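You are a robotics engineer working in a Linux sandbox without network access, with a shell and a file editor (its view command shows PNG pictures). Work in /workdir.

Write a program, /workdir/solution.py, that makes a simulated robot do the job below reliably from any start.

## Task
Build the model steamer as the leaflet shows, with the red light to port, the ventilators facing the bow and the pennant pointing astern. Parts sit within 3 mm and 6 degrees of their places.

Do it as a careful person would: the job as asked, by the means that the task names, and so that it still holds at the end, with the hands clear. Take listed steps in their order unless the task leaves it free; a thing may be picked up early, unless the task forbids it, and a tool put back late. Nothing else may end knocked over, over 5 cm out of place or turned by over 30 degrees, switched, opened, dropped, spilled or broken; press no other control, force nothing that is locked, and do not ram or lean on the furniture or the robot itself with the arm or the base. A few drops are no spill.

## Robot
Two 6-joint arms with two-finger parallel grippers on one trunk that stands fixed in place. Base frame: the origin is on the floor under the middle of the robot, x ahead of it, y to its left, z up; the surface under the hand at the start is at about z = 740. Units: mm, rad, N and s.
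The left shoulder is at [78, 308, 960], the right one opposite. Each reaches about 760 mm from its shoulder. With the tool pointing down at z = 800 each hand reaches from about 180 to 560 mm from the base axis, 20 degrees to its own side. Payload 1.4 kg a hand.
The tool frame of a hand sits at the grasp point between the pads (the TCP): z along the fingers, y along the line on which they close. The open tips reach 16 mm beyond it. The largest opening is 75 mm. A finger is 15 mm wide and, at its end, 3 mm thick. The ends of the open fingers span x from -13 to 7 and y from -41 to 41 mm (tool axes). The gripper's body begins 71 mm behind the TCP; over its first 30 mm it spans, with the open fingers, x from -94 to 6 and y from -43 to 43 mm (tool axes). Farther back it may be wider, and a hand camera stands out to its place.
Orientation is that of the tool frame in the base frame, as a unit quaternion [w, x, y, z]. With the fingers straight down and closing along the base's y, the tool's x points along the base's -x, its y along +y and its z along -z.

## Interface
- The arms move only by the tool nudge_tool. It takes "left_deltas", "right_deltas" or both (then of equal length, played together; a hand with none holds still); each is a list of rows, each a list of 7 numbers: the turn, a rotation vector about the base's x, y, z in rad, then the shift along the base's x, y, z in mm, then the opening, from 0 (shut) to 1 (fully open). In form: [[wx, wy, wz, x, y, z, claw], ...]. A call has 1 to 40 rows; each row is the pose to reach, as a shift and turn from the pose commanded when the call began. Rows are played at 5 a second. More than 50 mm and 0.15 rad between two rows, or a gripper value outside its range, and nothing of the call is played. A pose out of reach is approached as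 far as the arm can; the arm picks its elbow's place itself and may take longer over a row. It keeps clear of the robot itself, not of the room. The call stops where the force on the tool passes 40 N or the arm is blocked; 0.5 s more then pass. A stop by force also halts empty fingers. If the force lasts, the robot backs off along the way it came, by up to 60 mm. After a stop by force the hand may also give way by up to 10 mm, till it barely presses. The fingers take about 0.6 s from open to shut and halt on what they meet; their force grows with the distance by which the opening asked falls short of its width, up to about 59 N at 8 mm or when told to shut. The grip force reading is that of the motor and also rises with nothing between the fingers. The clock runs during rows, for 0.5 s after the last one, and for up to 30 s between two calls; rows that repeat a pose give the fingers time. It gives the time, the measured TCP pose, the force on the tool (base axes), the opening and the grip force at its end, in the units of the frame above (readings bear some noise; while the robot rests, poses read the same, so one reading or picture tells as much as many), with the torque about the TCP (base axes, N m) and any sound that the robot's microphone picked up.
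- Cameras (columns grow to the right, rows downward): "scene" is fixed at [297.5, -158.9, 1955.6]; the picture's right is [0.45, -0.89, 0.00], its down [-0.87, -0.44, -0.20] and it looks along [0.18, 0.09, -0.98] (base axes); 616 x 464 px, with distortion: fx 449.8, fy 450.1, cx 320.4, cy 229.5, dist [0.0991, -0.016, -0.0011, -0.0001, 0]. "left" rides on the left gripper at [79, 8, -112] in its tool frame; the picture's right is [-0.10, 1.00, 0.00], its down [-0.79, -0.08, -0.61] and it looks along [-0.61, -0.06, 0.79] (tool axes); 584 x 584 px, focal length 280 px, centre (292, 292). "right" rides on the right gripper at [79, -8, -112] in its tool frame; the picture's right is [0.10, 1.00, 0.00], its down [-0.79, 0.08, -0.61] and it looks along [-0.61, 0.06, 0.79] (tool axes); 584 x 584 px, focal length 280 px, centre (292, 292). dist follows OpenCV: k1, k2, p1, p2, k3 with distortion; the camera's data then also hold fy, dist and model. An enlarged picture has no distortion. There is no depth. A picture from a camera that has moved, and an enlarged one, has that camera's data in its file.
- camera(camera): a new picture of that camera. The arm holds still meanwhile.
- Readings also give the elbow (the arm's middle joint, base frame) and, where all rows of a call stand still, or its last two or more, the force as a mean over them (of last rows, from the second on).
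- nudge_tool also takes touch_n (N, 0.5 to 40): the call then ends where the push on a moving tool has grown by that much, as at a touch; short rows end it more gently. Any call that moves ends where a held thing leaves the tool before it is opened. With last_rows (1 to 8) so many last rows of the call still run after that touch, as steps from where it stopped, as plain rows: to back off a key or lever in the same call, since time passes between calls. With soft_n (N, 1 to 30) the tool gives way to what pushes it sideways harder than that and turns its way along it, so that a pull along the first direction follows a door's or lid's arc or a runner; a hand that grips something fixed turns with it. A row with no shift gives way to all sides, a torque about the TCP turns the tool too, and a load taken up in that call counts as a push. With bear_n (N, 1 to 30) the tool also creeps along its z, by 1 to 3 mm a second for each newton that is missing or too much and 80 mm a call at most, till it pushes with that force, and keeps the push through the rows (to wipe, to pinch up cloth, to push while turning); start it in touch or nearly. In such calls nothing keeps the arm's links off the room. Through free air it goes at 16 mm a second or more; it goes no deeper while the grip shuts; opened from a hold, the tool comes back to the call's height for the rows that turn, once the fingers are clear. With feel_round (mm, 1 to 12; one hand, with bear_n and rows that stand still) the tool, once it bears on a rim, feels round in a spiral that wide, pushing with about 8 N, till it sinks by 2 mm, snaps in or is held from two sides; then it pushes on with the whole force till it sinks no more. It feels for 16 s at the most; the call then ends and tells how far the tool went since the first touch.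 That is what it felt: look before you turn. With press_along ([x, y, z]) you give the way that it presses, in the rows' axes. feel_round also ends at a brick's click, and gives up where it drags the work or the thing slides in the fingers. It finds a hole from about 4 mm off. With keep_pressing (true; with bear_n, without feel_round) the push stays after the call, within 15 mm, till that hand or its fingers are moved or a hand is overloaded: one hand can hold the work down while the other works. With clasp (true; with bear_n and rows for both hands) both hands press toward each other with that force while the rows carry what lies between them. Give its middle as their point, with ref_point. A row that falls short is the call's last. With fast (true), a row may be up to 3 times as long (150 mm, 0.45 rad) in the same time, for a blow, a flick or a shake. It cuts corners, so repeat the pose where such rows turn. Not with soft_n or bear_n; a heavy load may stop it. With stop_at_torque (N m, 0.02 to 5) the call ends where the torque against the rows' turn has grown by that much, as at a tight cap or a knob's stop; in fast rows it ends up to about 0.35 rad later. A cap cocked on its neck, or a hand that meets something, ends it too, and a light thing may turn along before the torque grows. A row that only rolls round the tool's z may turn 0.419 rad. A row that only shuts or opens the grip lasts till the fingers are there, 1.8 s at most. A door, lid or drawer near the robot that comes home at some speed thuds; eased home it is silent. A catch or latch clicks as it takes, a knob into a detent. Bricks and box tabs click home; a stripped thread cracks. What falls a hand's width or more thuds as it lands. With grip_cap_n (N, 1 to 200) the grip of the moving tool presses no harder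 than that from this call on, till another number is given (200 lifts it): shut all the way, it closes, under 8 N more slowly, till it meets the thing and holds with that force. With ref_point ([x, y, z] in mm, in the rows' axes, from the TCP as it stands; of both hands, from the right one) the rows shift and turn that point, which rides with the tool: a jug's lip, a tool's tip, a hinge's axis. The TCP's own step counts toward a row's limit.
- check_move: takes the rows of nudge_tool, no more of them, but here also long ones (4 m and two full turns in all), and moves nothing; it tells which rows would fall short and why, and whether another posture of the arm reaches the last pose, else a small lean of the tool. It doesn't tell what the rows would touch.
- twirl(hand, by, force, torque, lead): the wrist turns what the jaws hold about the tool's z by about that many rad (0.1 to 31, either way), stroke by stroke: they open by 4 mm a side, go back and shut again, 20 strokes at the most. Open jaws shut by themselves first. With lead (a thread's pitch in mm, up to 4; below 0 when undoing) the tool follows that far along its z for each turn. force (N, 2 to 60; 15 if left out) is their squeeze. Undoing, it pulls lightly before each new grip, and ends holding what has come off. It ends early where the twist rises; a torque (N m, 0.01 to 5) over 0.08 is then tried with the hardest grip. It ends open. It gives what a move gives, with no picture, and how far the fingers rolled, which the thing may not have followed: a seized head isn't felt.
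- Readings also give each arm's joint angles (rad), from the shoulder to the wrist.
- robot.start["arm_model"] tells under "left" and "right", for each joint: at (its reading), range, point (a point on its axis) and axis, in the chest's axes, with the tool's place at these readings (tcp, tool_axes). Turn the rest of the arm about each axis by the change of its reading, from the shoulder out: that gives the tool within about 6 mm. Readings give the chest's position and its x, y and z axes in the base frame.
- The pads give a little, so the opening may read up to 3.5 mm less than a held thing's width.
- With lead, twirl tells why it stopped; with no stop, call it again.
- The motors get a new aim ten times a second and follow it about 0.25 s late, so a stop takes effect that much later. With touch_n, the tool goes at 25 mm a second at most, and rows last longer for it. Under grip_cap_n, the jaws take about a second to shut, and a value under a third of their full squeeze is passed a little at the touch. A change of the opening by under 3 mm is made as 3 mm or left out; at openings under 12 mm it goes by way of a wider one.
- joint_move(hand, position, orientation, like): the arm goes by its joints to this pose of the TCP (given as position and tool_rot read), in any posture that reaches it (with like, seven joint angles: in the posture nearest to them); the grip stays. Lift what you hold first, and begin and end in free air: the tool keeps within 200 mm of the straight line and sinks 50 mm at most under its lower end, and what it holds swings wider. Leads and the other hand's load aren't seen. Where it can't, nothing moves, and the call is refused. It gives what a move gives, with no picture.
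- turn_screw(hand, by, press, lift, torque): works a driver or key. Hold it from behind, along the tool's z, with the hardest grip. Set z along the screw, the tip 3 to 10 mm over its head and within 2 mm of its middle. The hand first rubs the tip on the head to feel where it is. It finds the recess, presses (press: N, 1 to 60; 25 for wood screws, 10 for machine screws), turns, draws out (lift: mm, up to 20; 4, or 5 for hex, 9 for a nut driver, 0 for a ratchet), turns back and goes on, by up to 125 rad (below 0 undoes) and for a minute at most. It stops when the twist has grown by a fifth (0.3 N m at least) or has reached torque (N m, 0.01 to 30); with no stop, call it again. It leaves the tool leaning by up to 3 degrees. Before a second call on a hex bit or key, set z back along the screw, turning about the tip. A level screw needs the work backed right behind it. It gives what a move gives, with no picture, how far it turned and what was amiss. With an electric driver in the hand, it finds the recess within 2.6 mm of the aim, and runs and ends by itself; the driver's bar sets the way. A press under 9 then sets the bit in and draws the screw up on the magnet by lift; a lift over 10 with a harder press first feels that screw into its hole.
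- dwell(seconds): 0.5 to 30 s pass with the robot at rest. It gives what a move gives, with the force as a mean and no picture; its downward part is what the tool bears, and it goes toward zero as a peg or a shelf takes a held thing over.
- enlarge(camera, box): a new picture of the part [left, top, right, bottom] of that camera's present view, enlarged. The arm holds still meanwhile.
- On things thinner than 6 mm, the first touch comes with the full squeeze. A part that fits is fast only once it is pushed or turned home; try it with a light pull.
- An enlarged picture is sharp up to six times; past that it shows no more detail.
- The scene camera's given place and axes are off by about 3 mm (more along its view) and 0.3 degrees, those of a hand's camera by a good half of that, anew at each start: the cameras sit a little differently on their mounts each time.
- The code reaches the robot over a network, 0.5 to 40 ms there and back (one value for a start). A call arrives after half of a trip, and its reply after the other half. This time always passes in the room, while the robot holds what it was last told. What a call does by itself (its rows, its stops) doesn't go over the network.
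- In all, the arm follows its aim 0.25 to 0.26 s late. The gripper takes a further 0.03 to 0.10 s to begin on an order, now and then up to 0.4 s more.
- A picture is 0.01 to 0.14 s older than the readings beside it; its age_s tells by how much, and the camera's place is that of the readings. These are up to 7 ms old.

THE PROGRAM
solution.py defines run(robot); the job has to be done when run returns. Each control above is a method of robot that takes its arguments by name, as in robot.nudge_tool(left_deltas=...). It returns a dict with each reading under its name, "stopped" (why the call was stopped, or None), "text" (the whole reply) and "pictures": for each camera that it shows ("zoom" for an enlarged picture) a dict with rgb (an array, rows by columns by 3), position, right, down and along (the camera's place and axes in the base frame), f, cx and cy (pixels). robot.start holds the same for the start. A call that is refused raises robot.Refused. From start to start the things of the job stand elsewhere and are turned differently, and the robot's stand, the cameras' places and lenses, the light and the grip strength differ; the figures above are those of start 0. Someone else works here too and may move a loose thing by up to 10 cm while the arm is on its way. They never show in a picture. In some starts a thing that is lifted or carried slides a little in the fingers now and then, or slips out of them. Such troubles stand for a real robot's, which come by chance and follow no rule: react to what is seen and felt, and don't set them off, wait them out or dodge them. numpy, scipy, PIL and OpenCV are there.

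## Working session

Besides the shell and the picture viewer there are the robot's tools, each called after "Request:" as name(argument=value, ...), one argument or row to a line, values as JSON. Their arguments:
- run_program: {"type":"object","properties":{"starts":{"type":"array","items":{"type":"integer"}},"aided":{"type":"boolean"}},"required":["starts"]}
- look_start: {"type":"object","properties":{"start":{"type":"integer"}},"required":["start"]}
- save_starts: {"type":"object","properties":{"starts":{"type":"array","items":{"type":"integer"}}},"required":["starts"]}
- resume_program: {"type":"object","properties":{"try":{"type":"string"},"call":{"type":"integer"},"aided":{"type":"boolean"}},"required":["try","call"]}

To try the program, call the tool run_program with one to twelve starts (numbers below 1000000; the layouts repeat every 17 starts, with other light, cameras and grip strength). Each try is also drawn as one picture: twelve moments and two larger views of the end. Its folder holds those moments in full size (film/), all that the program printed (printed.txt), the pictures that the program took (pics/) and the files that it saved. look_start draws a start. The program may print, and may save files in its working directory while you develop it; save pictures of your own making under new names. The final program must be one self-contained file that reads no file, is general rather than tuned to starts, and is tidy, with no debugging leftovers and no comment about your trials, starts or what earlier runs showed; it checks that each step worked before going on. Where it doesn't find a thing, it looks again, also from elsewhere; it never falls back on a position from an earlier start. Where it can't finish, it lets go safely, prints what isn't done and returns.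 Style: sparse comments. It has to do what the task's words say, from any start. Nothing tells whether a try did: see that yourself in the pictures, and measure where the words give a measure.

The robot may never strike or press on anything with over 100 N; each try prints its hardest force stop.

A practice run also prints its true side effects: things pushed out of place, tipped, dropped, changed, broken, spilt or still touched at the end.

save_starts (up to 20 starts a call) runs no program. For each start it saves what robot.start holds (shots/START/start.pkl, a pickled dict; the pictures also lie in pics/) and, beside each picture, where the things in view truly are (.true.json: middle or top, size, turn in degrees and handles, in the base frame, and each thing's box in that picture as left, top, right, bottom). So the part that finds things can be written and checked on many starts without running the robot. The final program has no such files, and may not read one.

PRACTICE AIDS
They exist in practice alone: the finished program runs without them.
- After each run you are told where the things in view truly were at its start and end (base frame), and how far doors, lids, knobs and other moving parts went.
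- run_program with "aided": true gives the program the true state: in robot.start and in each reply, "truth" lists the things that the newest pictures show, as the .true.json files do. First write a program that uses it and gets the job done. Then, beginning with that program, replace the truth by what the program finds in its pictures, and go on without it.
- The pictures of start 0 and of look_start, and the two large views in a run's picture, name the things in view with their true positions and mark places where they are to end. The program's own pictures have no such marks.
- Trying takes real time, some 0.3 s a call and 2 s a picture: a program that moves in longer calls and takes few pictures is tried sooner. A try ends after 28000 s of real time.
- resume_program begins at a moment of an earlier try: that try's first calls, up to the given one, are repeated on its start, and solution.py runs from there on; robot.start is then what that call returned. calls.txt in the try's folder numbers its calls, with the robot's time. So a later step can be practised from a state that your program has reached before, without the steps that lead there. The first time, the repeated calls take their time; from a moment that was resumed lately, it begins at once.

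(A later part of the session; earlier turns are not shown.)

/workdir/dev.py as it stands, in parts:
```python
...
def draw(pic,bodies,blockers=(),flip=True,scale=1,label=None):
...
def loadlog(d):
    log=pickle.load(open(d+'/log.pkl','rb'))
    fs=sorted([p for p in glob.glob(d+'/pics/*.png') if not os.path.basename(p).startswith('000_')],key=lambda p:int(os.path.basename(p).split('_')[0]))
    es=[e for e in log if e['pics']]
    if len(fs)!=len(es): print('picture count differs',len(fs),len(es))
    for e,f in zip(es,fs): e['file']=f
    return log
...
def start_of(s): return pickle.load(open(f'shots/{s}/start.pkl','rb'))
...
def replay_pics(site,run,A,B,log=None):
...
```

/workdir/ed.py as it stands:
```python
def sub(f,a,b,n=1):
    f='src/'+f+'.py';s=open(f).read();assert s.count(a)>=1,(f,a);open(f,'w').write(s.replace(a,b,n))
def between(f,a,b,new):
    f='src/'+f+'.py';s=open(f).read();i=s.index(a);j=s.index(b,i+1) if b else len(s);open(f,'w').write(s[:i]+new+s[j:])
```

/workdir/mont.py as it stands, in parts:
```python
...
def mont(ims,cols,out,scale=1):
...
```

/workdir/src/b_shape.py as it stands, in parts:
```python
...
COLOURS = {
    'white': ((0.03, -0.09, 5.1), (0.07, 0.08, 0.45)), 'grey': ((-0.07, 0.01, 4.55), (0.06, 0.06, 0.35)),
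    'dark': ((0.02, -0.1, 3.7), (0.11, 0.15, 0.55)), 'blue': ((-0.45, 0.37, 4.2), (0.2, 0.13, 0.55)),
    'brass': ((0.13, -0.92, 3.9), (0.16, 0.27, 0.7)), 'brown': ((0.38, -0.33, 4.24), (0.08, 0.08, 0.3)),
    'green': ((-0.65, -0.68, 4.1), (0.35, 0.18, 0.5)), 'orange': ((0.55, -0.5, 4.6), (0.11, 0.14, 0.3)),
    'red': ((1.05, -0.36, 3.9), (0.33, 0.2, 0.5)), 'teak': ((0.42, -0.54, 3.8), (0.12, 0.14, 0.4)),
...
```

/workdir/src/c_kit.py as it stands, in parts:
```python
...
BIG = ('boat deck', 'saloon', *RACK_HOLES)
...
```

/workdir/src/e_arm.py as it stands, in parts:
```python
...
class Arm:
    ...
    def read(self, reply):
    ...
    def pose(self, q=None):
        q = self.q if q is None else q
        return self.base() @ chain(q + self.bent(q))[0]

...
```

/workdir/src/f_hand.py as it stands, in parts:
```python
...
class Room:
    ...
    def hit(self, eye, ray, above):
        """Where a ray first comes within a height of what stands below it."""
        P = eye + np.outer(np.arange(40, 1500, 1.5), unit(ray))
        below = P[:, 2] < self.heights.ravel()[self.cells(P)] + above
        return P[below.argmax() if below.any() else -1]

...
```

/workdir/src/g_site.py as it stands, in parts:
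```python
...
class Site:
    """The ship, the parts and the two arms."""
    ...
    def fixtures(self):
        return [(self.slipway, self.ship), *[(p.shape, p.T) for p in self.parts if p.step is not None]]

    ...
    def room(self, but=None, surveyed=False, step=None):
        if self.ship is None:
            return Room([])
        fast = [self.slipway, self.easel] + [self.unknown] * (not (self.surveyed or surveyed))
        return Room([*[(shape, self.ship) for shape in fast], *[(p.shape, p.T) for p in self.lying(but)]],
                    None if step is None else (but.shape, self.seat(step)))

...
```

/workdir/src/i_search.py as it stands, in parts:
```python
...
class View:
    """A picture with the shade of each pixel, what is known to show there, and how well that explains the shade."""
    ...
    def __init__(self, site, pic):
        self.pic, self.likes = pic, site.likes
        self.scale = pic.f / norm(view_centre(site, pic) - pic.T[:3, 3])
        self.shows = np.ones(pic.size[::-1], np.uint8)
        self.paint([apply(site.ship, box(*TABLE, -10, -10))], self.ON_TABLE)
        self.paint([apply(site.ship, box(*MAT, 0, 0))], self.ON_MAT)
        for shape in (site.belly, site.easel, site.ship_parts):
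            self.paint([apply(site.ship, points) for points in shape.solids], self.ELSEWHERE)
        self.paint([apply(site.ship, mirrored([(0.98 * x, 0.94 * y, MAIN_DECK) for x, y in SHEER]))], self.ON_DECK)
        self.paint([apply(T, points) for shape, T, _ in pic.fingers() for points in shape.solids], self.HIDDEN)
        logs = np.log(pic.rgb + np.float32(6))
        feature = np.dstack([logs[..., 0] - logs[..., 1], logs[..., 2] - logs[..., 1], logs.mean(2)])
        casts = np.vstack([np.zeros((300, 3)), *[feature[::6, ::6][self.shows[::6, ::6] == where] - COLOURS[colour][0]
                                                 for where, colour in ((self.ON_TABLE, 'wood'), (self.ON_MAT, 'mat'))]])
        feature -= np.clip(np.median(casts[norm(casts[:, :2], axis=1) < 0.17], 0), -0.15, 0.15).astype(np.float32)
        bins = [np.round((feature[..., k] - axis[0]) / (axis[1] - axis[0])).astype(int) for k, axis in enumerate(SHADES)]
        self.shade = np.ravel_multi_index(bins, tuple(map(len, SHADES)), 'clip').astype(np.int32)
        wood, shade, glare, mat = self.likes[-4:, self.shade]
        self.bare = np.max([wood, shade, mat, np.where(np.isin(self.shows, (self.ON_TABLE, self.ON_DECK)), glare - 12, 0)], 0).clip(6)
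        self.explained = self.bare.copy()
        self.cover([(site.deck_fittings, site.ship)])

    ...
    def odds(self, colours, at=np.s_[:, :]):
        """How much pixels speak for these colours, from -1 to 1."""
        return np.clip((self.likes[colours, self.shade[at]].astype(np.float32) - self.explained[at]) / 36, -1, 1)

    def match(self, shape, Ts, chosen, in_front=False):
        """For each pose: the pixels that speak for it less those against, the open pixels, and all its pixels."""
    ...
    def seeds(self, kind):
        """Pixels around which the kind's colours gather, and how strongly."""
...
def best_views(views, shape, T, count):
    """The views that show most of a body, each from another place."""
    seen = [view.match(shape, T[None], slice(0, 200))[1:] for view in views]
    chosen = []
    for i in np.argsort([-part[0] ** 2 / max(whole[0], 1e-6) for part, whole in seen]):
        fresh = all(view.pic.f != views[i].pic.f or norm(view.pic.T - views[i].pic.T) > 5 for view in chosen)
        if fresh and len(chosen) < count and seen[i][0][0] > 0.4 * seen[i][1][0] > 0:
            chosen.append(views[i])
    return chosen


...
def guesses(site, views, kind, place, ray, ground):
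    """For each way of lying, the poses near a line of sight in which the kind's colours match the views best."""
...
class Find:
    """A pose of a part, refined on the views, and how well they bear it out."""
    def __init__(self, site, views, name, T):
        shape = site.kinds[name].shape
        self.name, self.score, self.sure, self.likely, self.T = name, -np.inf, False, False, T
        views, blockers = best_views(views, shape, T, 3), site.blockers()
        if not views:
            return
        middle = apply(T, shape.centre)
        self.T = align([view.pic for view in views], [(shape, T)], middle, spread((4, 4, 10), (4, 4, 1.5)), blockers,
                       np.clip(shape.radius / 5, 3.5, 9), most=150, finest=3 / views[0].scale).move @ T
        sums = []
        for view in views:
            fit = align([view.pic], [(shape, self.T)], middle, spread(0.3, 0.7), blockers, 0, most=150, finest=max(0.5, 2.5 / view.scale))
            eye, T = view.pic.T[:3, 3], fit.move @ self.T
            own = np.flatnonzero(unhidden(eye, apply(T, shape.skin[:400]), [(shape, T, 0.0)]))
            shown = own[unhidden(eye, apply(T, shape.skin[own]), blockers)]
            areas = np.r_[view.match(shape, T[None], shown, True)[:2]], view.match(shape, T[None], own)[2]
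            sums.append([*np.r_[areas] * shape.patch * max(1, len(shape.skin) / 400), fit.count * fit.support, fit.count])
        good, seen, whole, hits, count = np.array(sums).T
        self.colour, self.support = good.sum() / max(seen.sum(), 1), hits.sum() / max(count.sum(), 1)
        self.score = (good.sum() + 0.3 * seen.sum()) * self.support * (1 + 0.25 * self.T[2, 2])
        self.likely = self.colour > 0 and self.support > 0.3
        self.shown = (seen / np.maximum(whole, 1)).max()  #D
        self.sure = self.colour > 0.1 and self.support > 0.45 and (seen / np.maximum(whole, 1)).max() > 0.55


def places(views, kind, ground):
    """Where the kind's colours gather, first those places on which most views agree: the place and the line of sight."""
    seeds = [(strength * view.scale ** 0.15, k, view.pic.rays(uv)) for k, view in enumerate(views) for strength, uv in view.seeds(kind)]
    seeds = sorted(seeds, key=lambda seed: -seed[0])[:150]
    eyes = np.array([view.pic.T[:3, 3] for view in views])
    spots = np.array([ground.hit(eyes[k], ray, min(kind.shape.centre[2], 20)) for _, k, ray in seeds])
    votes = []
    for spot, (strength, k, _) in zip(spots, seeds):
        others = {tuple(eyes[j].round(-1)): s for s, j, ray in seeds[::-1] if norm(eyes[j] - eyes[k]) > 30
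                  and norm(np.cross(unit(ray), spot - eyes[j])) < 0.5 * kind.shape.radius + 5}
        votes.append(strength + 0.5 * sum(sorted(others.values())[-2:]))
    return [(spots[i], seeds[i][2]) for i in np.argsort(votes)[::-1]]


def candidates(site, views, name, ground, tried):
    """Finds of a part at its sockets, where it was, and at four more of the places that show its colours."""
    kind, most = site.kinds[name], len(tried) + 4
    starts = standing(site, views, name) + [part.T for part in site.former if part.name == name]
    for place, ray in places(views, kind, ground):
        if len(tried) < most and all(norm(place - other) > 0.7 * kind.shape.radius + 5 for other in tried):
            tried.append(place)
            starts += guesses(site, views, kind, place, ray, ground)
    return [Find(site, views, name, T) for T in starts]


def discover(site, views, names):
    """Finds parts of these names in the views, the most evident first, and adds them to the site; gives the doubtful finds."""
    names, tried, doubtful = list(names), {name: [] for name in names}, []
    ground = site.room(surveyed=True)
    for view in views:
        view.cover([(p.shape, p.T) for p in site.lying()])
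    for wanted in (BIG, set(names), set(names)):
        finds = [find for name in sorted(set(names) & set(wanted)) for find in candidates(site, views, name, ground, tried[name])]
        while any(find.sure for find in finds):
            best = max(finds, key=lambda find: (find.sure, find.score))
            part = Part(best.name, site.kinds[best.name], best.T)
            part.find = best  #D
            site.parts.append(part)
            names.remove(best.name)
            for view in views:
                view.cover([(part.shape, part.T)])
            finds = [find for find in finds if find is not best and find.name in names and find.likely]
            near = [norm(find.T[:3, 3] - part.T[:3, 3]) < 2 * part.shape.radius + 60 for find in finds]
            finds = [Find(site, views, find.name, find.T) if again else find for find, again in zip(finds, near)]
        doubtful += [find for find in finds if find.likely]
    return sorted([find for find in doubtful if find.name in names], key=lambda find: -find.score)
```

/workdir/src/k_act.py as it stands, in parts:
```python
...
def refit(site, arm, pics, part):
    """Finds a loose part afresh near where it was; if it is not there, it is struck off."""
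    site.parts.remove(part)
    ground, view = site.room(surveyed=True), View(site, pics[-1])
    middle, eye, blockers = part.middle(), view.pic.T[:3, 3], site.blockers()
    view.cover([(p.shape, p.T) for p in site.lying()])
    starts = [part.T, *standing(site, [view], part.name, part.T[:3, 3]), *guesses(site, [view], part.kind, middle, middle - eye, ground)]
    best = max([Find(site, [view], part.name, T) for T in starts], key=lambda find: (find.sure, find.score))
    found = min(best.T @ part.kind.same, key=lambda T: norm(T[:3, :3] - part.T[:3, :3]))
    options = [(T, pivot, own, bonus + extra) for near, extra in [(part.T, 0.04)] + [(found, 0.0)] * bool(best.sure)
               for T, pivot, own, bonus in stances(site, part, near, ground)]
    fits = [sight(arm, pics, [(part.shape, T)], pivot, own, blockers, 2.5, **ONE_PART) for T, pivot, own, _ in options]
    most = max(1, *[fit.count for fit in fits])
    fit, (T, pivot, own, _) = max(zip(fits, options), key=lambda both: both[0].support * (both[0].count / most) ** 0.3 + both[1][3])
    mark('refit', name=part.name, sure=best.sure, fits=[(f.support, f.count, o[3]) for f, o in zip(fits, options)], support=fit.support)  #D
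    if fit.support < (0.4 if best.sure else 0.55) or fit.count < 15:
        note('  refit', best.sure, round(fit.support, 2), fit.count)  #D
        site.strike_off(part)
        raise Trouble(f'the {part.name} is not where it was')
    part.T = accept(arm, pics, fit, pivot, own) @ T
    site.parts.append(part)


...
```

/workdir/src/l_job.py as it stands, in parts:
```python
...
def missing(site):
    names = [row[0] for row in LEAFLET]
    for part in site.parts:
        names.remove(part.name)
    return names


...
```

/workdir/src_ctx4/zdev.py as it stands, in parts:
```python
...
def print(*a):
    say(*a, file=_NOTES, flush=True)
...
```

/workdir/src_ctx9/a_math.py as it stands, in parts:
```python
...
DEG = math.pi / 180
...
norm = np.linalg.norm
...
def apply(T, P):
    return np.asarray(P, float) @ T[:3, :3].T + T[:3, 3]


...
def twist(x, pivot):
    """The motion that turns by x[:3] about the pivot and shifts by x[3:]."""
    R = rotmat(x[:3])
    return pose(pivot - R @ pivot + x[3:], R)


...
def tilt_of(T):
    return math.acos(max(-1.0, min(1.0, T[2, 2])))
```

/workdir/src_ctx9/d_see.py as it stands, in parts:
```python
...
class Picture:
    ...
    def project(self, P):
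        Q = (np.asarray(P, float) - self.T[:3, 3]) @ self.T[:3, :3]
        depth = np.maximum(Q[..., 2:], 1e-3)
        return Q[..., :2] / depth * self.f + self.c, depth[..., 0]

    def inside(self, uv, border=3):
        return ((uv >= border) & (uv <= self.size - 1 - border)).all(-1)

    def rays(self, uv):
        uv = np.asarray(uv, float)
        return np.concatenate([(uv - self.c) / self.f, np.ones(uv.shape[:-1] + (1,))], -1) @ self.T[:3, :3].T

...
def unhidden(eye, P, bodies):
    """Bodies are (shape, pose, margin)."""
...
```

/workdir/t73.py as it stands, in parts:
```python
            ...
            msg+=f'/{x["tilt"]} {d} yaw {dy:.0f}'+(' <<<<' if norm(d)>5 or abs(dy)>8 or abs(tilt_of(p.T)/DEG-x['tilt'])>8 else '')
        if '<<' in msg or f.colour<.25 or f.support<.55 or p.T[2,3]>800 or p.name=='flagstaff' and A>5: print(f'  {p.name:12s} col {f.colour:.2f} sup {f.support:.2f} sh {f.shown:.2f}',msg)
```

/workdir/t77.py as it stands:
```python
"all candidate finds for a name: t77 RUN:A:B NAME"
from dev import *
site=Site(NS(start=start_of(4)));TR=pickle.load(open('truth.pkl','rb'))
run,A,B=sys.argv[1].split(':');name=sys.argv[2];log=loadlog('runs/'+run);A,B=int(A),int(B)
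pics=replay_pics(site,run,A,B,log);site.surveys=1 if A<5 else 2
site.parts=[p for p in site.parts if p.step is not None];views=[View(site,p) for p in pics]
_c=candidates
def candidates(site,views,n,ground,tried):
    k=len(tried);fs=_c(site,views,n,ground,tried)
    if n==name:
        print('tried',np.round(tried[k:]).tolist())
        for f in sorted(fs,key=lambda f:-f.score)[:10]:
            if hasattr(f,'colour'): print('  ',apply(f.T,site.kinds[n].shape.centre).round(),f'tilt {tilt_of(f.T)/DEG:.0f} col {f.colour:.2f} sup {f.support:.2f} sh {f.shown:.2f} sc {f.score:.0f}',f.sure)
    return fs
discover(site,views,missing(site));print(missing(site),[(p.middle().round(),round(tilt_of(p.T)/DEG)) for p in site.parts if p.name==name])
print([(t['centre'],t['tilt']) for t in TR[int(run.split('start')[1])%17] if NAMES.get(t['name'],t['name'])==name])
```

```bash
cd /workdir && export OMP_NUM_THREADS=1 OPENBLAS_NUM_THREADS=1 && sed -i 's/^discover(site/import dev;dev.candidates=candidates\ndiscover(site/' t77.py && (python3 t77.py 018_start18:1:44 "hatch cover" > o1.txt 2>&1; python3 t77.py 017_start9:1:44 binnacle >> o1.txt 2>&1) & python3 t77.py 018_start27:1:44 lamp > o2.txt 2>&1; wait; cat o1.txt o2.txt
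```

```text
tried [[481.0, -86.0, 758.0], [449.0, 233.0, 757.0], [322.0, -101.0, 757.0], [576.0, -144.0, 849.0]]
   [ 323. -100.  758.] tilt 0 col 0.97 sup 0.92 sh 1.00 sc 20455 True
   [ 323. -100.  758.] tilt 0 col 0.97 sup 0.92 sh 1.00 sc 20454 True
   [ 323. -100.  758.] tilt 0 col 0.97 sup 0.92 sh 1.00 sc 20429 True
   [ 323. -100.  758.] tilt 0 col 0.97 sup 0.92 sh 1.00 sc 20417 True
   [ 323. -100.  757.] tilt 180 col 0.96 sup 0.92 sh 1.00 sc 12853 True
   [ 323. -100.  759.] tilt 13 col 0.93 sup 0.41 sh 1.00 sc 8832 False
   [467. -88. 758.] tilt 179 col 0.94 sup 0.90 sh 1.00 sc 6841 True
   [447. 233. 758.] tilt 4 col 0.59 sup 0.29 sh 1.00 sc 5400 False
   [439. 231. 769.] tilt 87 col 0.94 sup 0.26 sh 0.96 sc 3921 False
   [446. 230. 758.] tilt 176 col 0.69 sup 0.30 sh 1.00 sc 3903 False
[] [(array([ 323., -100.,  758.]), 0), (array([467., -88., 758.]), 179)]
[([468.0, -82.0, 758.0], 0), ([324.0, -94.0, 758.0], 0)]
tried [[563.0, -256.0, 759.0], [578.0, -306.0, 760.0], [684.0, 307.0, 750.0], [545.0, -415.0, 749.0]]
   [ 558. -255.  763.] tilt 3 col 0.52 sup 0.34 sh 1.00 sc 1502 False
   [ 561. -258.  763.] tilt 2 col 0.37 sup 0.29 sh 1.00 sc 1170 False
   [ 577. -305.  761.] tilt 4 col 0.48 sup 0.39 sh 1.00 sc 1005 False
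   [ 560. -257.  756.] tilt 96 col 0.37 sup 0.34 sh 1.00 sc 971 False
   [ 558. -255.  759.] tilt 177 col 0.53 sup 0.32 sh 1.00 sc 927 False
   [ 581. -305.  757.] tilt 94 col 0.42 sup 0.35 sh 1.00 sc 691 False
   [ 562. -257.  759.] tilt 90 col 0.34 sup 0.22 sh 1.00 sc 666 False
   [ 582. -304.  760.] tilt 2 col 0.40 sup 0.29 sh 1.00 sc 657 False
   [ 579. -306.  756.] tilt 92 col 0.47 sup 0.30 sh 1.00 sc 617 False
   [ 576. -305.  758.] tilt 177 col 0.50 sup 0.37 sh 1.00 sc 606 False
tried [[656.0, -254.0, 749.0], [567.0, 239.0, 844.0], [587.0, -269.0, 760.0], [584.0, -245.0, 759.0]]
   [ 585. -259.  760.] tilt 0 col -0.99 sup 0.01 sh 0.85 sc -16 False
   [ 645. -245.  750.] tilt 0 col -0.90 sup 0.06 sh 0.53 sc -24 False
   [ 589. -259.  760.] tilt 0 col -1.00 sup 0.01 sh 0.90 sc -25 False
   [ 575. -255.  760.] tilt 2 col -0.98 sup 0.02 sh 0.63 sc -48 False
   [ 652. -245.  749.] tilt 1 col -0.86 sup 0.08 sh 0.79 sc -55 False
   [ 578. -252.  760.] tilt 0 col -1.00 sup 0.04 sh 0.94 sc -102 False
   [570. 248. 845.] tilt 2 col -0.98 sup 0.10 sh 1.00 sc -367 False
   [562. 245. 845.] tilt 2 col -0.98 sup 0.10 sh 1.00 sc -378 False
['binnacle'] []
[([688.0, 303.0, 747.0], 90)]
tried [[306.0, 136.0, 748.0], [439.0, -90.0, 758.0], [363.0, 171.0, 757.0], [385.0, 177.0, 757.0]]
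   [362. 173. 759.] tilt 6 col 0.81 sup 0.25 sh 1.00 sc 1659 False
   [362. 173. 759.] tilt 90 col 0.81 sup 0.24 sh 1.00 sc 1239 False
   [361. 180. 756.] tilt 1 col 0.80 sup 0.18 sh 0.98 sc 1162 False
   [390. 181. 759.] tilt 3 col 0.81 sup 0.17 sh 1.00 sc 1015 False
   [ 436. -100.  757.] tilt 91 col 0.76 sup 0.27 sh 1.00 sc 838 False
   [432. -99. 758.] tilt 0 col 0.69 sup 0.20 sh 1.00 sc 804 False
   [433. -99. 758.] tilt 87 col 0.76 sup 0.19 sh 1.00 sc 642 False
   [442. -98. 760.] tilt 2 col 0.78 sup 0.15 sh 1.00 sc 637 False
   [307. 134. 748.] tilt 88 col 0.48 sup 0.21 sh 1.00 sc 542 False
   [309. 132. 749.] tilt 5 col 0.20 sup 0.22 sh 1.00 sc 506 False
tried [[578.0, 141.0, 849.0], [574.0, -97.0, 848.0], [738.0, -66.0, 747.0], [569.0, -83.0, 849.0]]
   [568. 136. 850.] tilt 91 col 0.63 sup 0.32 sh 1.00 sc 966 False
   [573. 137. 850.] tilt 3 col 0.72 sup 0.22 sh 1.00 sc 866 False
   [572. -82. 849.] tilt 88 col 0.76 sup 0.28 sh 1.00 sc 811 False
   [573. -81. 850.] tilt 87 col 0.84 sup 0.26 sh 1.00 sc 808 False
   [572. -87. 849.] tilt 3 col 0.66 sup 0.17 sh 1.00 sc 546 False
   [573. -85. 849.] tilt 86 col 0.80 sup 0.15 sh 1.00 sc 465 False
   [573. -87. 849.] tilt 1 col 0.65 sup 0.14 sh 1.00 sc 451 False
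   [573. -82. 849.] tilt 90 col 0.08 sup 0.23 sh 1.00 sc 425 False
   [571. -82. 850.] tilt 98 col 0.07 sup 0.23 sh 1.00 sc 394 False
   [572. -80. 850.] tilt 1 col 0.22 sup 0.16 sh 1.00 sc 343 False
['lamp'] []
[]
```

```bash
cd /workdir && export OMP_NUM_THREADS=1 OPENBLAS_NUM_THREADS=1 && cat t72.py && python3 t72.py 018_start27 1 44 307 134 748 30 && cp v/m.png v/m1.png && python3 t72.py 017_start9 1 44 688 303 747 30 && cp v/m.png v/m2.png; grep -n "^COLOURS" -A22 src/*.py | cut -c1-170
```

```text
"crops of a base-frame point in the pictures of calls A..B: t72 RUN A B x y z half"
from dev import *
d='runs/'+sys.argv[1];log=loadlog(d);A,B=map(int,sys.argv[2:4]);P=np.array(sys.argv[4:7],float);half=float(sys.argv[7]);ims=[];site=Site(NS(start=start_of(0)))
for e in log:
    if e.get('file') and A<=e['n']<=B and e['snap']['ship'] is not None:
        restore(site,e['snap']);pic=loadpic(e['file'])
        if e['kw']['camera']=='scene': pic.T=site.scene@pic.T
        else: pic.T=site.arms[e['kw']['camera']=='right'].camera()
        uv,dep=pic.project(P)
        if dep>30 and pic.inside(uv):
            h=int(half*pic.f/dep);im=cv2.getRectSubPix(cv2.imread(e['file']),(2*h,2*h),tuple(uv));im=cv2.resize(im,(300,300),interpolation=cv2.INTER_CUBIC)[::-1,::-1].copy()
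            cv2.putText(im,f"{e['n']} {e['kw']['camera']} {pic.f/dep:.1f}",(5,22),0,.6,(0,255,255),2);ims.append(im)
mont(ims[:12],6,'v/m.png',0.7)
src/b_shape.py:27:COLOURS = {
src/b_shape.py-28-    'white': ((0.03, -0.09, 5.1), (0.07, 0.08, 0.45)), 'grey': ((-0.07, 0.01, 4.55), (0.06, 0.06, 0.35)),
src/b_shape.py-29-    'dark': ((0.02, -0.1, 3.7), (0.11, 0.15, 0.55)), 'blue': ((-0.45, 0.37, 4.2), (0.2, 0.13, 0.55)),
src/b_shape.py-30-    'brass': ((0.13, -0.92, 3.9), (0.16, 0.27, 0.7)), 'brown': ((0.38, -0.33, 4.24), (0.08, 0.08, 0.3)),
src/b_shape.py-31-    'green': ((-0.65, -0.68, 4.1), (0.35, 0.18, 0.5)), 'orange': ((0.55, -0.5, 4.6), (0.11, 0.14, 0.3)),
src/b_shape.py-32-    'red': ((1.05, -0.36, 3.9), (0.33, 0.2, 0.5)), 'teak': ((0.42, -0.54, 3.8), (0.12, 0.14, 0.4)),
src/b_shape.py-33-    'yellow': ((0.24, -0.66, 4.6), (0.08, 0.14, 0.45)), 'wood': ((0.15, -0.31, 4.95), (0.06, 0.08, 0.3)),
src/b_shape.py-34-    'shade': ((0.2, -0.39, 4.55), (0.06, 0.07, 0.3)), 'glare': ((0.06, -0.19, 5.42), (0.05, 0.06, 0.13)),
src/b_shape.py-35-    'mat': ((-0.26, -0.17, 4.0), (0.07, 0.06, 0.4)),
src/b_shape.py-36-}
src/b_shape.py-37-
src/b_shape.py-38-
src/b_shape.py-39-class Shape:
src/b_shape.py-40-    """Convex solids (points, colour), with samples along their edges and on their faces."""
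src/b_shape.py-41-
src/b_shape.py-42-    def __init__(self, solids, step=1.0):
src/b_shape.py-43-        self.solids = [np.asarray(points, float) for points, _ in solids]
src/b_shape.py-44-        self.colours = np.array([list(COLOURS).index(colour) for _, colour in solids])
src/b_shape.py-45-        self.points = np.vstack(self.solids)
src/b_shape.py-46-        self.low, self.high = self.points.min(0), self.points.max(0)
src/b_shape.py-47-        self.centre = (self.low + self.high) / 2
src/b_shape.py-48-        self.radius = norm(self.points - self.centre, axis=1).max()
src/b_shape.py-49-        hulls = [ConvexHull(points) for points in self.solids]
```

```bash
cd /workdir && python3 -c "
import cv2,numpy as np
a,b=cv2.imread('v/m1.png'),cv2.imread('v/m2.png');w=max(a.shape[1],b.shape[1])
cv2.imwrite('v/m.png',np.vstack([np.pad(x,((0,0),(0,w-x.shape[1]),(0,0))) for x in (a,b)]))"
```

```text
(no output)
```

View /workdir/v/m.png

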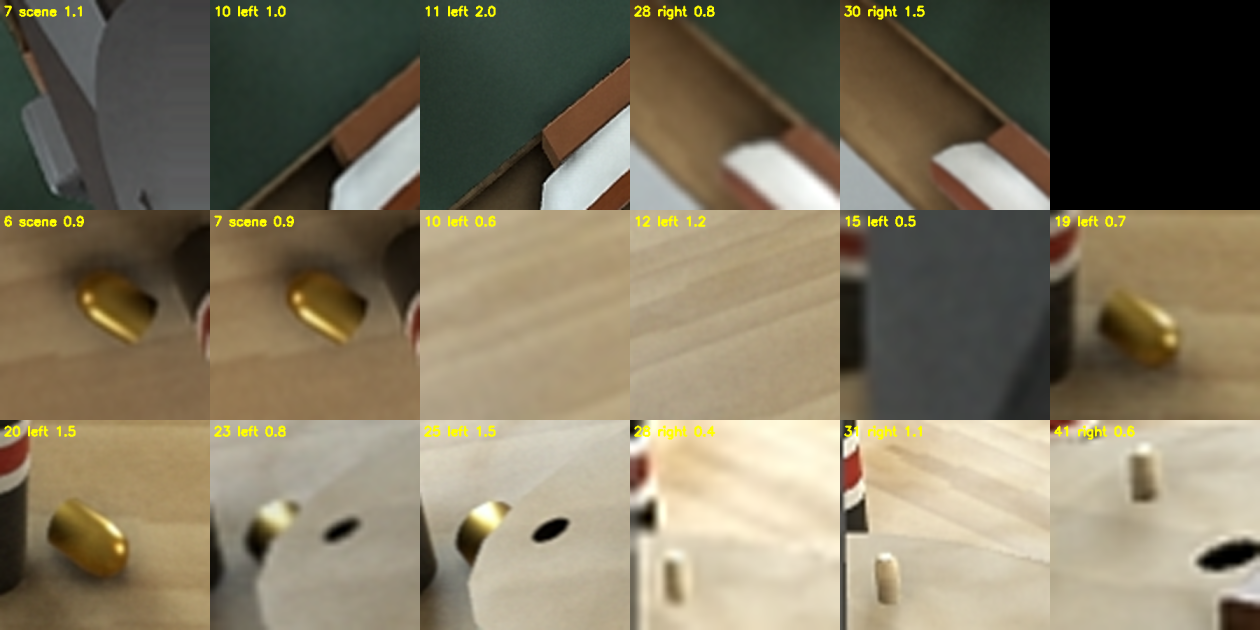

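```bash
cd /workdir && export OMP_NUM_THREADS=1 OPENBLAS_NUM_THREADS=1 && python3 - <<'E'
import re
s=open('t77.py').read()
s=s.replace("for f in sorted(fs,key=lambda f:-f.score)[:10]:","for f in sorted([f for f in fs if len(sys.argv)<4 or norm(f.T[:3,3]-np.array(sys.argv[3:6],float))<40],key=lambda f:-f.score)[:6]:")
open('t77.py','w').write(s)
E
python3 t77.py 017_start9:1:44 binnacle 688 303 747 > o1.txt 2>&1 & grep -n -i "lamp" runs/018_start27/notes.txt | head -5; python3 - <<'E'
from dev import *
log=loadlog('runs/018_start27')
e=[e for e in log if e.get('snap') and e['n']>60][0]
print([(n,T[:3,3].round(),round(tilt_of(T)/DEG)) for n,T,s in e['snap']['parts'] if n=='lamp'],e['snap']['ship'][:3,3])
E
wait; cat o1.txt
```

```text
[('lamp', array([340., 415., 747.]), 87)] [583.45  17.62 750.  ]
tried [[563.0, -256.0, 759.0], [578.0, -306.0, 760.0], [684.0, 307.0, 750.0], [545.0, -415.0, 749.0]]
   [686. 308. 747.] tilt 2 col 0.02 sup 0.49 sh 1.00 sc 324 False
   [684. 309. 749.] tilt 9 col -0.02 sup 0.35 sh 1.00 sc 212 False
tried [[656.0, -254.0, 749.0], [567.0, 239.0, 844.0], [587.0, -269.0, 760.0], [584.0, -245.0, 759.0]]
['binnacle'] []
[([688.0, 303.0, 747.0], 90)]
```

```bash
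cd /workdir && export OMP_NUM_THREADS=1 OPENBLAS_NUM_THREADS=1 && cat > t78.py <<'E'
"odds pictures near a point: t78 RUN:A:B COLOUR x y z"
from dev import *
site=Site(NS(start=start_of(4)))
run,A,B=sys.argv[1].split(':');log=loadlog('runs/'+run);A,B=int(A),int(B);c=list(COLOURS).index(sys.argv[2]);P=np.array(sys.argv[3:6],float)
pics=replay_pics(site,run,A,B,log);site.parts=[p for p in site.parts if p.step is not None];ims=[];os_=[]
for pic in pics:
    uv,dep=pic.project(P)
    if dep>30 and pic.inside(uv) and pic.f/dep>.85:
        v=View(site,pic);h=int(25*pic.f/dep)
        crop=lambda im:cv2.resize(cv2.getRectSubPix(im,(2*h,2*h),tuple(uv)),(200,200),interpolation=cv2.INTER_NEAREST)
        im=crop(pic.rgb[...,::-1].copy());cv2.putText(im,f"{pic.n} {pic.f/dep:.1f}",(5,22),0,.6,(0,255,255),2);ims.append(im)
        o=v.odds(c);os_.append(crop(np.dstack([np.maximum(-o,0)*255,np.maximum(o,0)*255,v.shows*40]).astype('u1')))
ims,os_=ims[:7],os_[:7]
cv2.imwrite(sys.argv[6],np.vstack([np.pad(np.hstack(x),((0,0),(0,1400-200*len(x)),(0,0))) for x in (ims,os_)]))
E
python3 t78.py 017_start9:1:44 brass 688 303 747 v/m1.png & python3 t78.py 018_start27:1:44 white 340 415 747 v/m2.png; wait; python3 -c "
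import cv2,numpy as np
cv2.imwrite('v/m.png',np.vstack([cv2.imread('v/m1.png'),cv2.imread('v/m2.png')]))"
```

```text
(no output)
```

View /workdir/v/m.png

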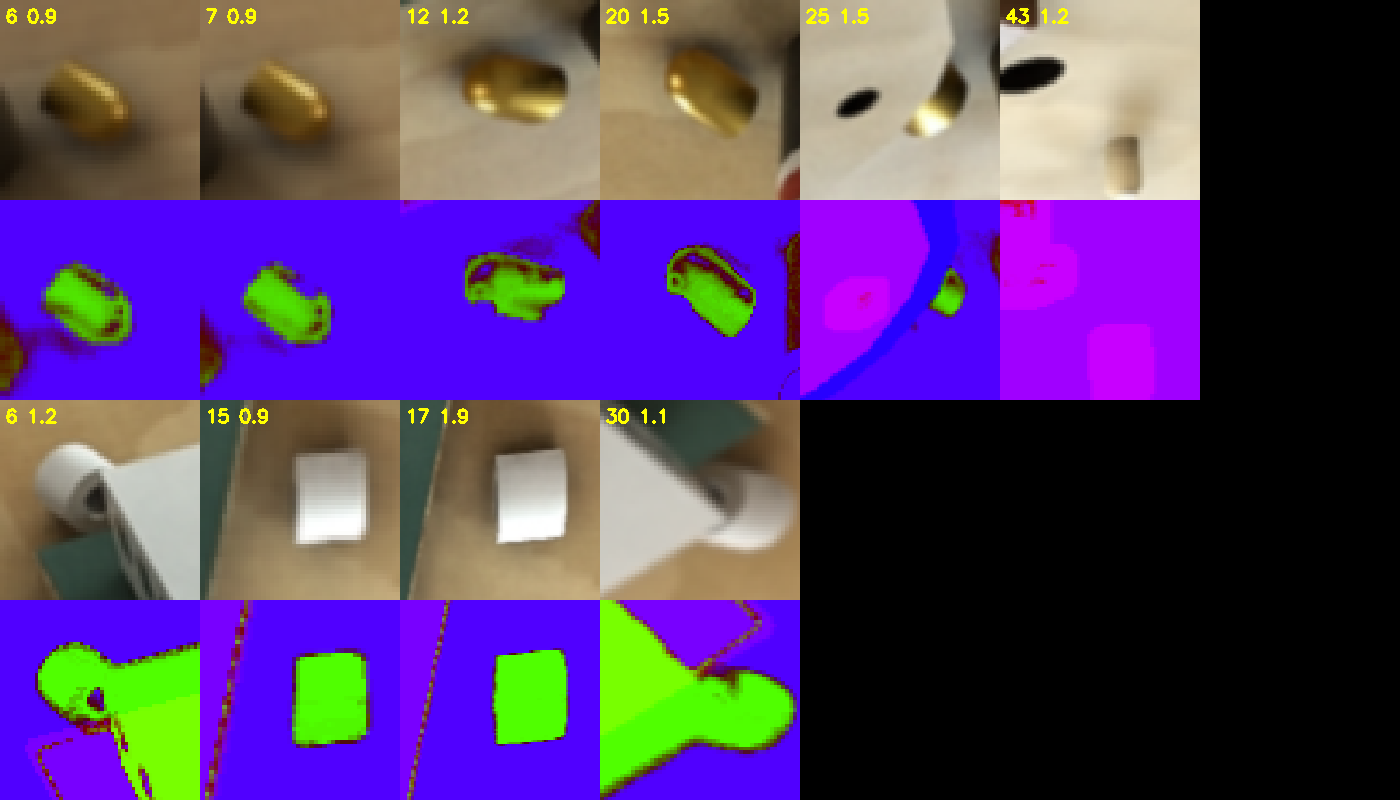

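```bash
cd /workdir && export OMP_NUM_THREADS=1 OPENBLAS_NUM_THREADS=1 && cat > t.py <<'E'
from dev import *
import dev
site=Site(NS(start=start_of(4)))
run,A,B='018_start27',1,44;log=loadlog('runs/'+run)
pics=replay_pics(site,run,A,B,log);site.surveys=1
site.parts=[p for p in site.parts if p.step is not None];views=[View(site,p) for p in pics]
_p=places
def places(views,kind,ground):
    r=_p(views,kind,ground)
    if kind is site.kinds['lamp']:
        print([x[0].round().tolist() for x in r[:14]])
        sd=[(round(s*v.scale**.15,2),v.pic.n,ground.hit(v.pic.T[:3,3],v.pic.rays(uv),8).round().tolist()) for v in views for s,uv in v.seeds(kind)]
        print(len(sd),sorted(sd)[::-1][:12]);print([x for x in sd if norm(np.array(x[2])-(340,415,747))<40])
    return r
dev.places=places
discover(site,views,missing(site))
E
python3 t.py
```

```text
[[306.0, 136.0, 748.0], [439.0, -90.0, 758.0], [306.0, 139.0, 747.0], [444.0, -87.0, 757.0], [306.0, 136.0, 747.0], [363.0, 171.0, 757.0], [385.0, 177.0, 757.0], [444.0, -83.0, 758.0], [434.0, -104.0, 757.0], [306.0, 139.0, 748.0], [438.0, -103.0, 758.0], [306.0, 142.0, 747.0], [578.0, 141.0, 849.0], [440.0, -103.0, 757.0]]
545 [(np.float64(0.97), 17, [339.0, 422.0, 747.0]), (np.float64(0.96), 7, [439.0, -90.0, 758.0]), (np.float64(0.96), 7, [299.0, 173.0, 748.0]), (np.float64(0.96), 6, [307.0, 256.0, 748.0]), (np.float64(0.95), 6, [306.0, 136.0, 748.0]), (np.float64(0.94), 24, [569.0, -83.0, 849.0]), (np.float64(0.91), 16, [578.0, 141.0, 849.0]), (np.float64(0.91), 7, [322.0, -196.0, 758.0]), (np.float64(0.89), 6, [374.0, 175.0, 757.0]), (np.float64(0.88), 30, [385.0, 177.0, 757.0]), (np.float64(0.88), 11, [444.0, -87.0, 757.0]), (np.float64(0.88), 11, [306.0, 139.0, 747.0])]
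[(np.float64(0.87), 15, [338.0, 422.0, 747.0]), (np.float64(0.97), 17, [339.0, 422.0, 747.0]), (np.float64(0.63), 28, [333.0, 433.0, 748.0]), (np.float64(0.67), 30, [332.0, 429.0, 748.0])]
[[578.0, 141.0, 849.0], [577.0, 142.0, 849.0], [576.0, 137.0, 849.0], [574.0, -97.0, 848.0], [567.0, -97.0, 849.0], [738.0, -66.0, 747.0], [571.0, 147.0, 849.0], [569.0, -83.0, 849.0], [735.0, -57.0, 748.0], [339.0, 422.0, 747.0], [733.0, -71.0, 747.0], [569.0, -79.0, 848.0], [585.0, -99.0, 848.0], [929.0, 93.0, 748.0]]
453 [(np.float64(0.97), 17, [339.0, 422.0, 747.0]), (np.float64(0.97), 6, [307.0, 238.0, 748.0]), (np.float64(0.95), 7, [307.0, 203.0, 748.0]), (np.float64(0.94), 24, [569.0, -83.0, 849.0]), (np.float64(0.94), 7, [321.0, -157.0, 758.0]), (np.float64(0.91), 16, [578.0, 141.0, 849.0]), (np.float64(0.88), 8, [353.0, -381.0, 747.0]), (np.float64(0.88), 8, [308.0, -324.0, 747.0]), (np.float64(0.87), 15, [338.0, 422.0, 747.0]), (np.float64(0.86), 39, [585.0, -99.0, 848.0]), (np.float64(0.86), 8, [337.0, -254.0, 777.0]), (np.float64(0.84), 39, [738.0, -66.0, 747.0])]
[(np.float64(0.87), 15, [338.0, 422.0, 747.0]), (np.float64(0.97), 17, [339.0, 422.0, 747.0]), (np.float64(0.63), 28, [333.0, 433.0, 748.0]), (np.float64(0.67), 30, [332.0, 429.0, 748.0])]
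```

```bash
cd /workdir && export OMP_NUM_THREADS=1 OPENBLAS_NUM_THREADS=1 && cp -r src src_ctx10 && cat > e9.py <<'E'
from ed import *
f='src/i_search.py'
sub(f,"self.pic, self.likes = pic, site.likes\n","self.pic, self.likes, self.hull = pic, site.likes, [(site.belly, site.ship, 0.0)]\n")
between(f,"    seen = [view.match(shape, T[None], slice(0, 200))[1:] for view in views]","    return chosen",'''    areas = np.array([view.match(shape, T[None], slice(0, 200))[1:] for view in views])[..., 0]
    seen, whole = areas.T
    for i in np.flatnonzero(seen):
        seen[i] *= unhidden(views[i].pic.T[:3, 3], apply(T, shape.skin[:30]), views[i].hull).mean()
    chosen = []
    for i in np.argsort(-seen ** 2 / np.maximum(whole, 1e-6)):
        fresh = all(view.pic.f != views[i].pic.f or norm(view.pic.T - views[i].pic.T) > 5 for view in chosen)
        if fresh and len(chosen) < count and seen[i] > 0.4 * whole[i] > 0:
            chosen.append(views[i])
''')
sub(f,"""        self.shown = (seen / np.maximum(whole, 1)).max()  #D
        self.sure = self.colour > 0.1 and self.support > 0.45 and (seen / np.maximum(whole, 1)).max() > 0.55
""","""        self.shown = min(1, (seen / np.maximum(whole, 1)).max())
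        self.sure = self.colour > 0.1 and self.support > 0.42 and (self.colour + self.support) * self.shown ** 0.5 > 0.75


def refined(site, views, name, starts):
    \"\"\"Finds from these poses; one that lies upside down is also tried upright.\"\"\"
    finds, flip = [Find(site, views, name, T) for T in starts], twist(np.r_[math.pi, 0, 0, 0, 0, 0], site.kinds[name].shape.centre)
    return finds + [Find(site, views, name, find.T @ flip) for find in finds if find.likely and find.T[2, 2] < -0.9]
""")
sub(f,"    return [Find(site, views, name, T) for T in starts]\n\n\ndef discover","    return refined(site, views, name, starts)\n\n\ndef discover")
sub(f,'''first those places on which most views agree: the place''','''first the plainest places and those on which most views agree: the place''')
sub(f,"    return [(spots[i], seeds[i][2]) for i in np.argsort(votes)[::-1]]","    ranks = np.minimum(np.argsort(np.argsort(votes)[::-1]), 3 * np.arange(len(votes)) + 1.5)\n    return [(spots[i], seeds[i][2]) for i in np.argsort(ranks)]")
sub(f,"(BIG, set(names), set(names))","(BIG, *[set(names)] * 4)")
sub('src/k_act.py',"max([Find(site, [view], part.name, T) for T in starts], key","max(refined(site, [view], part.name, starts), key")
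E
cat ed.py; python3 e9.py && sed -i 's/or f.colour<.25 or f.support<.55/or f.colour+f.support<1.05 or f.support<.52/' t73.py && (python3 t73.py 018_start18:1:44 018_start27:1:44 017_start9:1:44 018_start25:428:440 018_start33:1:44 017_start12:1:44 > o1.txt 2>&1 &  python3 t73.py 018_start17:1:44 018_start21:1:44 018_start25:1:44 017_start0:1:44 017_start16:1:44 017_start2:1:44 017_start5:1:44 > o2.txt 2>&1; wait); cat o1.txt o2.txt
```

```text
def sub(f,a,b,n=1):
    f='src/'+f+'.py';s=open(f).read();assert s.count(a)>=1,(f,a);open(f,'w').write(s.replace(a,b,n))
def between(f,a,b,new):
    f='src/'+f+'.py';s=open(f).read();i=s.index(a);j=s.index(b,i+1) if b else len(s);open(f,'w').write(s[:i]+new+s[j:])
tried [[563.0, -256.0, 759.0], [578.0, -306.0, 760.0], [684.0, 307.0, 750.0], [545.0, -415.0, 749.0]]
   [686. 308. 747.] tilt 2 col 0.02 sup 0.49 sh 1.00 sc 324 False
   [684. 309. 749.] tilt 9 col -0.02 sup 0.35 sh 1.00 sc 212 False
tried [[656.0, -254.0, 749.0], [567.0, 239.0, 844.0], [587.0, -269.0, 760.0], [584.0, -245.0, 759.0]]
['binnacle'] []
[([688.0, 303.0, 747.0], 90)]
tried [[306.0, 136.0, 748.0], [439.0, -90.0, 758.0], [363.0, 171.0, 757.0], [385.0, 177.0, 757.0]]
   [362. 173. 759.] tilt 6 col 0.81 sup 0.25 sh 1.00 sc 1659 False
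   [362. 173. 759.] tilt 90 col 0.81 sup 0.24 sh 1.00 sc 1239 False
   [361. 180. 756.] tilt 1 col 0.80 sup 0.18 sh 0.98 sc 1162 False
   [390. 181. 759.] tilt 3 col 0.81 sup 0.17 sh 1.00 sc 1015 False
   [ 436. -100.  757.] tilt 91 col 0.76 sup 0.27 sh 1.00 sc 838 False
   [432. -99. 758.] tilt 0 col 0.69 sup 0.20 sh 1.00 sc 804 False
   [433. -99. 758.] tilt 87 col 0.76 sup 0.19 sh 1.00 sc 642 False
   [442. -98. 760.] tilt 2 col 0.78 sup 0.15 sh 1.00 sc 637 False
   [307. 134. 748.] tilt 88 col 0.48 sup 0.21 sh 1.00 sc 542 False
   [309. 132. 749.] tilt 5 col 0.20 sup 0.22 sh 1.00 sc 506 False
tried [[578.0, 141.0, 849.0], [574.0, -97.0, 848.0], [738.0, -66.0, 747.0], [569.0, -83.0, 849.0]]
   [568. 136. 850.] tilt 91 col 0.63 sup 0.32 sh 1.00 sc 966 False
   [573. 137. 850.] tilt 3 col 0.72 sup 0.22 sh 1.00 sc 866 False
   [572. -82. 849.] tilt 88 col 0.76 sup 0.28 sh 1.00 sc 811 False
   [573. -81. 850.] tilt 87 col 0.84 sup 0.26 sh 1.00 sc 808 False
   [572. -87. 849.] tilt 3 col 0.66 sup 0.17 sh 1.00 sc 546 False
   [573. -85. 849.] tilt 86 col 0.80 sup 0.15 sh 1.00 sc 465 False
   [573. -87. 849.] tilt 1 col 0.65 sup 0.14 sh 1.00 sc 451 False
   [573. -82. 849.] tilt 90 col 0.08 sup 0.23 sh 1.00 sc 425 False
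   [571. -82. 850.] tilt 98 col 0.07 sup 0.23 sh 1.00 sc 394 False
   [572. -80. 850.] tilt 1 col 0.22 sup 0.16 sh 1.00 sc 343 False
['lamp'] []
[]Traceback (most recent call last):
  File "/workdir/e9.py", line 3, in <module>
    sub(f,"self.pic, self.likes = pic, site.likes\n","self.pic, self.likes, self.hull = pic, site.likes, [(site.belly, site.ship, 0.0)]\n")
    ~~~^^^^^^^^^^^^^^^^^^^^^^^^^^^^^^^^^^^^^^^^^^^^^^^^^^^^^^^^^^^^^^^^^^^^^^^^^^^^^^^^^^^^^^^^^^^^^^^^^^^^^^^^^^^^^^^^^^^^^^^^^^^^^^^^^^^^
  File "/workdir/ed.py", line 2, in sub
    f='src/'+f+'.py';s=open(f).read();assert s.count(a)>=1,(f,a);open(f,'w').write(s.replace(a,b,n))
                       ~~~~^^^
FileNotFoundError: [Errno 2] No such file or directory: 'src/src/i_search.py.py'
```

```bash
cd /workdir && export OMP_NUM_THREADS=1 OPENBLAS_NUM_THREADS=1 && sed -i "s#'src/i_search.py'#'i_search'#; s#'src/k_act.py'#'k_act'#" e9.py && python3 e9.py && sed -i 's/or f.colour<.25 or f.support<.55/or f.colour+f.support<1.05 or f.support<.52/' t73.py && { python3 t73.py 018_start18:1:44 018_start27:1:44 017_start9:1:44 018_start25:428:440 018_start33:1:44 017_start12:1:44 > o1.txt 2>&1 &  python3 t73.py 018_start17:1:44 018_start21:1:44 018_start25:1:44 017_start0:1:44 017_start16:1:44 017_start2:1:44 017_start5:1:44 > o2.txt 2>&1; wait; cat o1.txt o2.txt; }
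```

```text
== 018_start18:1:44 27 missing [] 1+44s []
== 018_start27:1:44 27 missing [] 1+43s []
  red light    col 0.22 sup 0.80 sh 1.00 [490. -37. 759.] tilt 1/0 [-0.14 -0.44  0.19] yaw 0
== 017_start9:1:44 27 missing ['binnacle'] 1+46s [('binnacle', array([687., 309., 746.]), np.float64(0.01), np.float64(0.51), 1), ('binnacle', array([684., 309., 749.]), np.float64(0.02), np.float64(0.32), 1)]
== 018_start25:428:440 9 missing ['ventilator', 'red light', 'binnacle', 'capstan', 'hatch cover', 'stern cabin', 'lamp'] 0+54s [('stern cabin', array([592., 139., 857.]), np.float64(0.56), np.float64(0.32), 1), ('stern cabin', array([592., 138., 857.]), np.float64(0.56), np.float64(0.32), 1), ('stern cabin', array([594., 104., 902.]), np.float64(0.18), np.float64(0.49), np.float64(0.99))]
  flagstaff    col 0.70 sup 0.61 sh 0.85 [ 402. -319.  790.] tilt 3
  hatch cover  col 0.88 sup 0.47 sh 0.44 [ 407. -136.  758.] tilt 8/0 [ 4.7  -2.4  -0.19] yaw -35 <<<<
== 018_start33:1:44 27 missing [] 1+36s []
  binnacle     col 0.34 sup 0.69 sh 1.00 [572. 123. 760.] tilt 0/0 [-0.65 -0.1   0.14] yaw 0
== 017_start12:1:44 27 missing [] 1+41s []
== 018_start17:1:44 27 missing [] 1+44s []
  ventilator   col 0.34 sup 0.66 sh 1.00 [ 528. -442.  772.] tilt 0/0 [-0.77  0.15  0.22] yaw 2
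  red light    col 0.26 sup 0.74 sh 0.99 [ 638. -381.  759.] tilt 1/0 [ 0.2  -0.29 -0.42] yaw 0
  lamp         col 0.35 sup 0.65 sh 1.00 [665. 307. 747.] tilt 1
== 018_start21:1:44 27 missing [] 1+38s []
  binnacle     col 0.62 sup 0.48 sh 0.99 [425. 304. 759.] tilt 3/0 [-0.28  0.24 -0.84] yaw 0
== 018_start25:1:44 27 missing [] 1+44s []
  lamp         col 0.27 sup 0.69 sh 1.00 [726. 357. 748.] tilt 1
fingers left 0.82 [-1.16 -1.62  1.39]
fingers right 0.81 [ 1.02  0.25 -1.8 ]
  orient 0.54 768 29 False
  lost? 0.67 53 0.7
  lost? 0.36 33 0.55
  orient 0.36 849 33 False
== 017_start0:1:44 27 missing ['ventilator', 'red light'] 1+69s [('ventilator', array([ 531., -376.,  776.]), np.float64(0.47), np.float64(0.41), 1), ('ventilator', array([ 531., -376.,  773.]), np.float64(0.33), np.float64(0.4), 1), ('red light', array([ 638., -382.,  761.]), np.float64(0.03), np.float64(0.5), 1)]
  foremast     col 0.33 sup 0.49 sh 0.96 [ 339. -311.  826.] tilt 1/0 [-0.41  0.41  0.4 ] yaw 0
  funnel       col 0.33 sup 0.67 sh 1.00 [626. 357. 773.] tilt 0/0 [ 0.24  0.66 -0.95] yaw 0
  ventilator   col 0.24 sup 0.58 sh 1.00 [ 530. -444.  772.] tilt 0/0 [-0.69  0.03 -0.36] yaw -1
  green light  col 0.25 sup 0.64 sh 1.00 [ 543. -486.  750.] tilt 1/0 [-0.97 -0.18  0.91] yaw 0
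  lamp         col 0.23 sup 0.61 sh 1.00 [663. 307. 748.] tilt 1
  flagstaff    col 0.31 sup 0.45 sh 1.00 [514. -24. 849.] tilt 91
fingers left 0.81 [-1.05 -2.39  1.92]
fingers right 0.78 [ 0.58  0.58 -2.86]
== 017_start16:1:44 27 missing [] 1+38s []
  funnel       col 0.32 sup 0.63 sh 1.00 [622. 314. 773.] tilt 0/0 [ 0.09  0.24 -0.53] yaw 0
  binnacle     col 0.35 sup 0.68 sh 1.00 [567. 127. 760.] tilt 1/0 [-0.29 -0.15 -0.09] yaw 0
  green light  col 0.34 sup 0.66 sh 1.00 [ 645. -442.  749.] tilt 1/0 [-0.09 -0.53  0.03] yaw 0
fingers left 0.82 [0.01 0.49 2.36]
fingers right 0.79 [ 1.3   1.89 -2.79]
== 017_start2:1:44 27 missing [] 1+43s []
  foremast     col 0.33 sup 0.70 sh 0.96 [ 340. -259.  827.] tilt 0/0 [ 0.01 -0.05  0.77] yaw 0
  binnacle     col 0.33 sup 0.72 sh 1.00 [629. 249. 760.] tilt 1/0 [-0.62  0.07  0.16] yaw 0
fingers left 0.82 [-0.58 -1.36 -0.49]
fingers right 0.79 [ 1.66 -0.44  0.15]
== 017_start5:1:44 27 missing [] 1+41s []
  binnacle     col 0.64 sup 0.51 sh 0.96 [427. 243. 758.] tilt 5/0 [ 0.2   0.32 -2.43] yaw 0
```

```bash
cd /workdir && export OMP_NUM_THREADS=1 OPENBLAS_NUM_THREADS=1 && cat > t.py <<'E'
from dev import *
site=Site(NS(start=start_of(4)))
run,A,B='017_start9',1,44;log=loadlog('runs/'+run)
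pics=replay_pics(site,run,A,B,log);site.surveys=1
site.parts=[];views=[View(site,p) for p in pics]
k=site.kinds['binnacle'];g=site.room(surveyed=True);P=np.array([688,307,747.])
print([(r[2,2].round(2)) for r in k.rests]);vs=best_views(views,k.shape,pose(P-k.shape.centre),3);print([v.pic.n for v in vs])
for T in guesses(site,views,k,P,np.array([0,0,-1.]),g):
    f=Find(site,views,'binnacle',T);print(apply(T,k.shape.centre).round(),round(tilt_of(T)/DEG),[np.array(v.match(k.shape,T[None],slice(0,400))).ravel().round(1) for v in vs],round(f.colour,2),round(f.support,2))
E
python3 t.py; cat > t.py <<'E'
from dev import *
site=Site(NS(start=start_of(4)))
run,A,B='017_start0',1,44;log=loadlog('runs/'+run)
pics=replay_pics(site,run,A,B,log)
ims=[cv2.resize(draw(p,site.fixtures()[:1],[(site.belly,site.ship,0.)],label=str(p.n)),(400,400)) for p in pics if p.f<400 or p.n<9]
mont(ims,4,'v/m.png',.9)
E
python3 t.py
```

```text
[np.float64(1.0), np.float64(0.0), np.float64(-1.0)]
[20, 25, 12]
[683. 308. 750.] 0 [array([ 52.3, 239.5, 239.5]), array([-197.4,  319.3,  319.3]), array([ 25. , 198.1, 198.1])] 0.01 0.49
[688. 309. 750.] 0 [array([ 21.8, 232.8, 232.8]), array([-219.5,  308.5,  310.6]), array([ 20.4, 195.6, 195.6])] -0.12 0.23
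```

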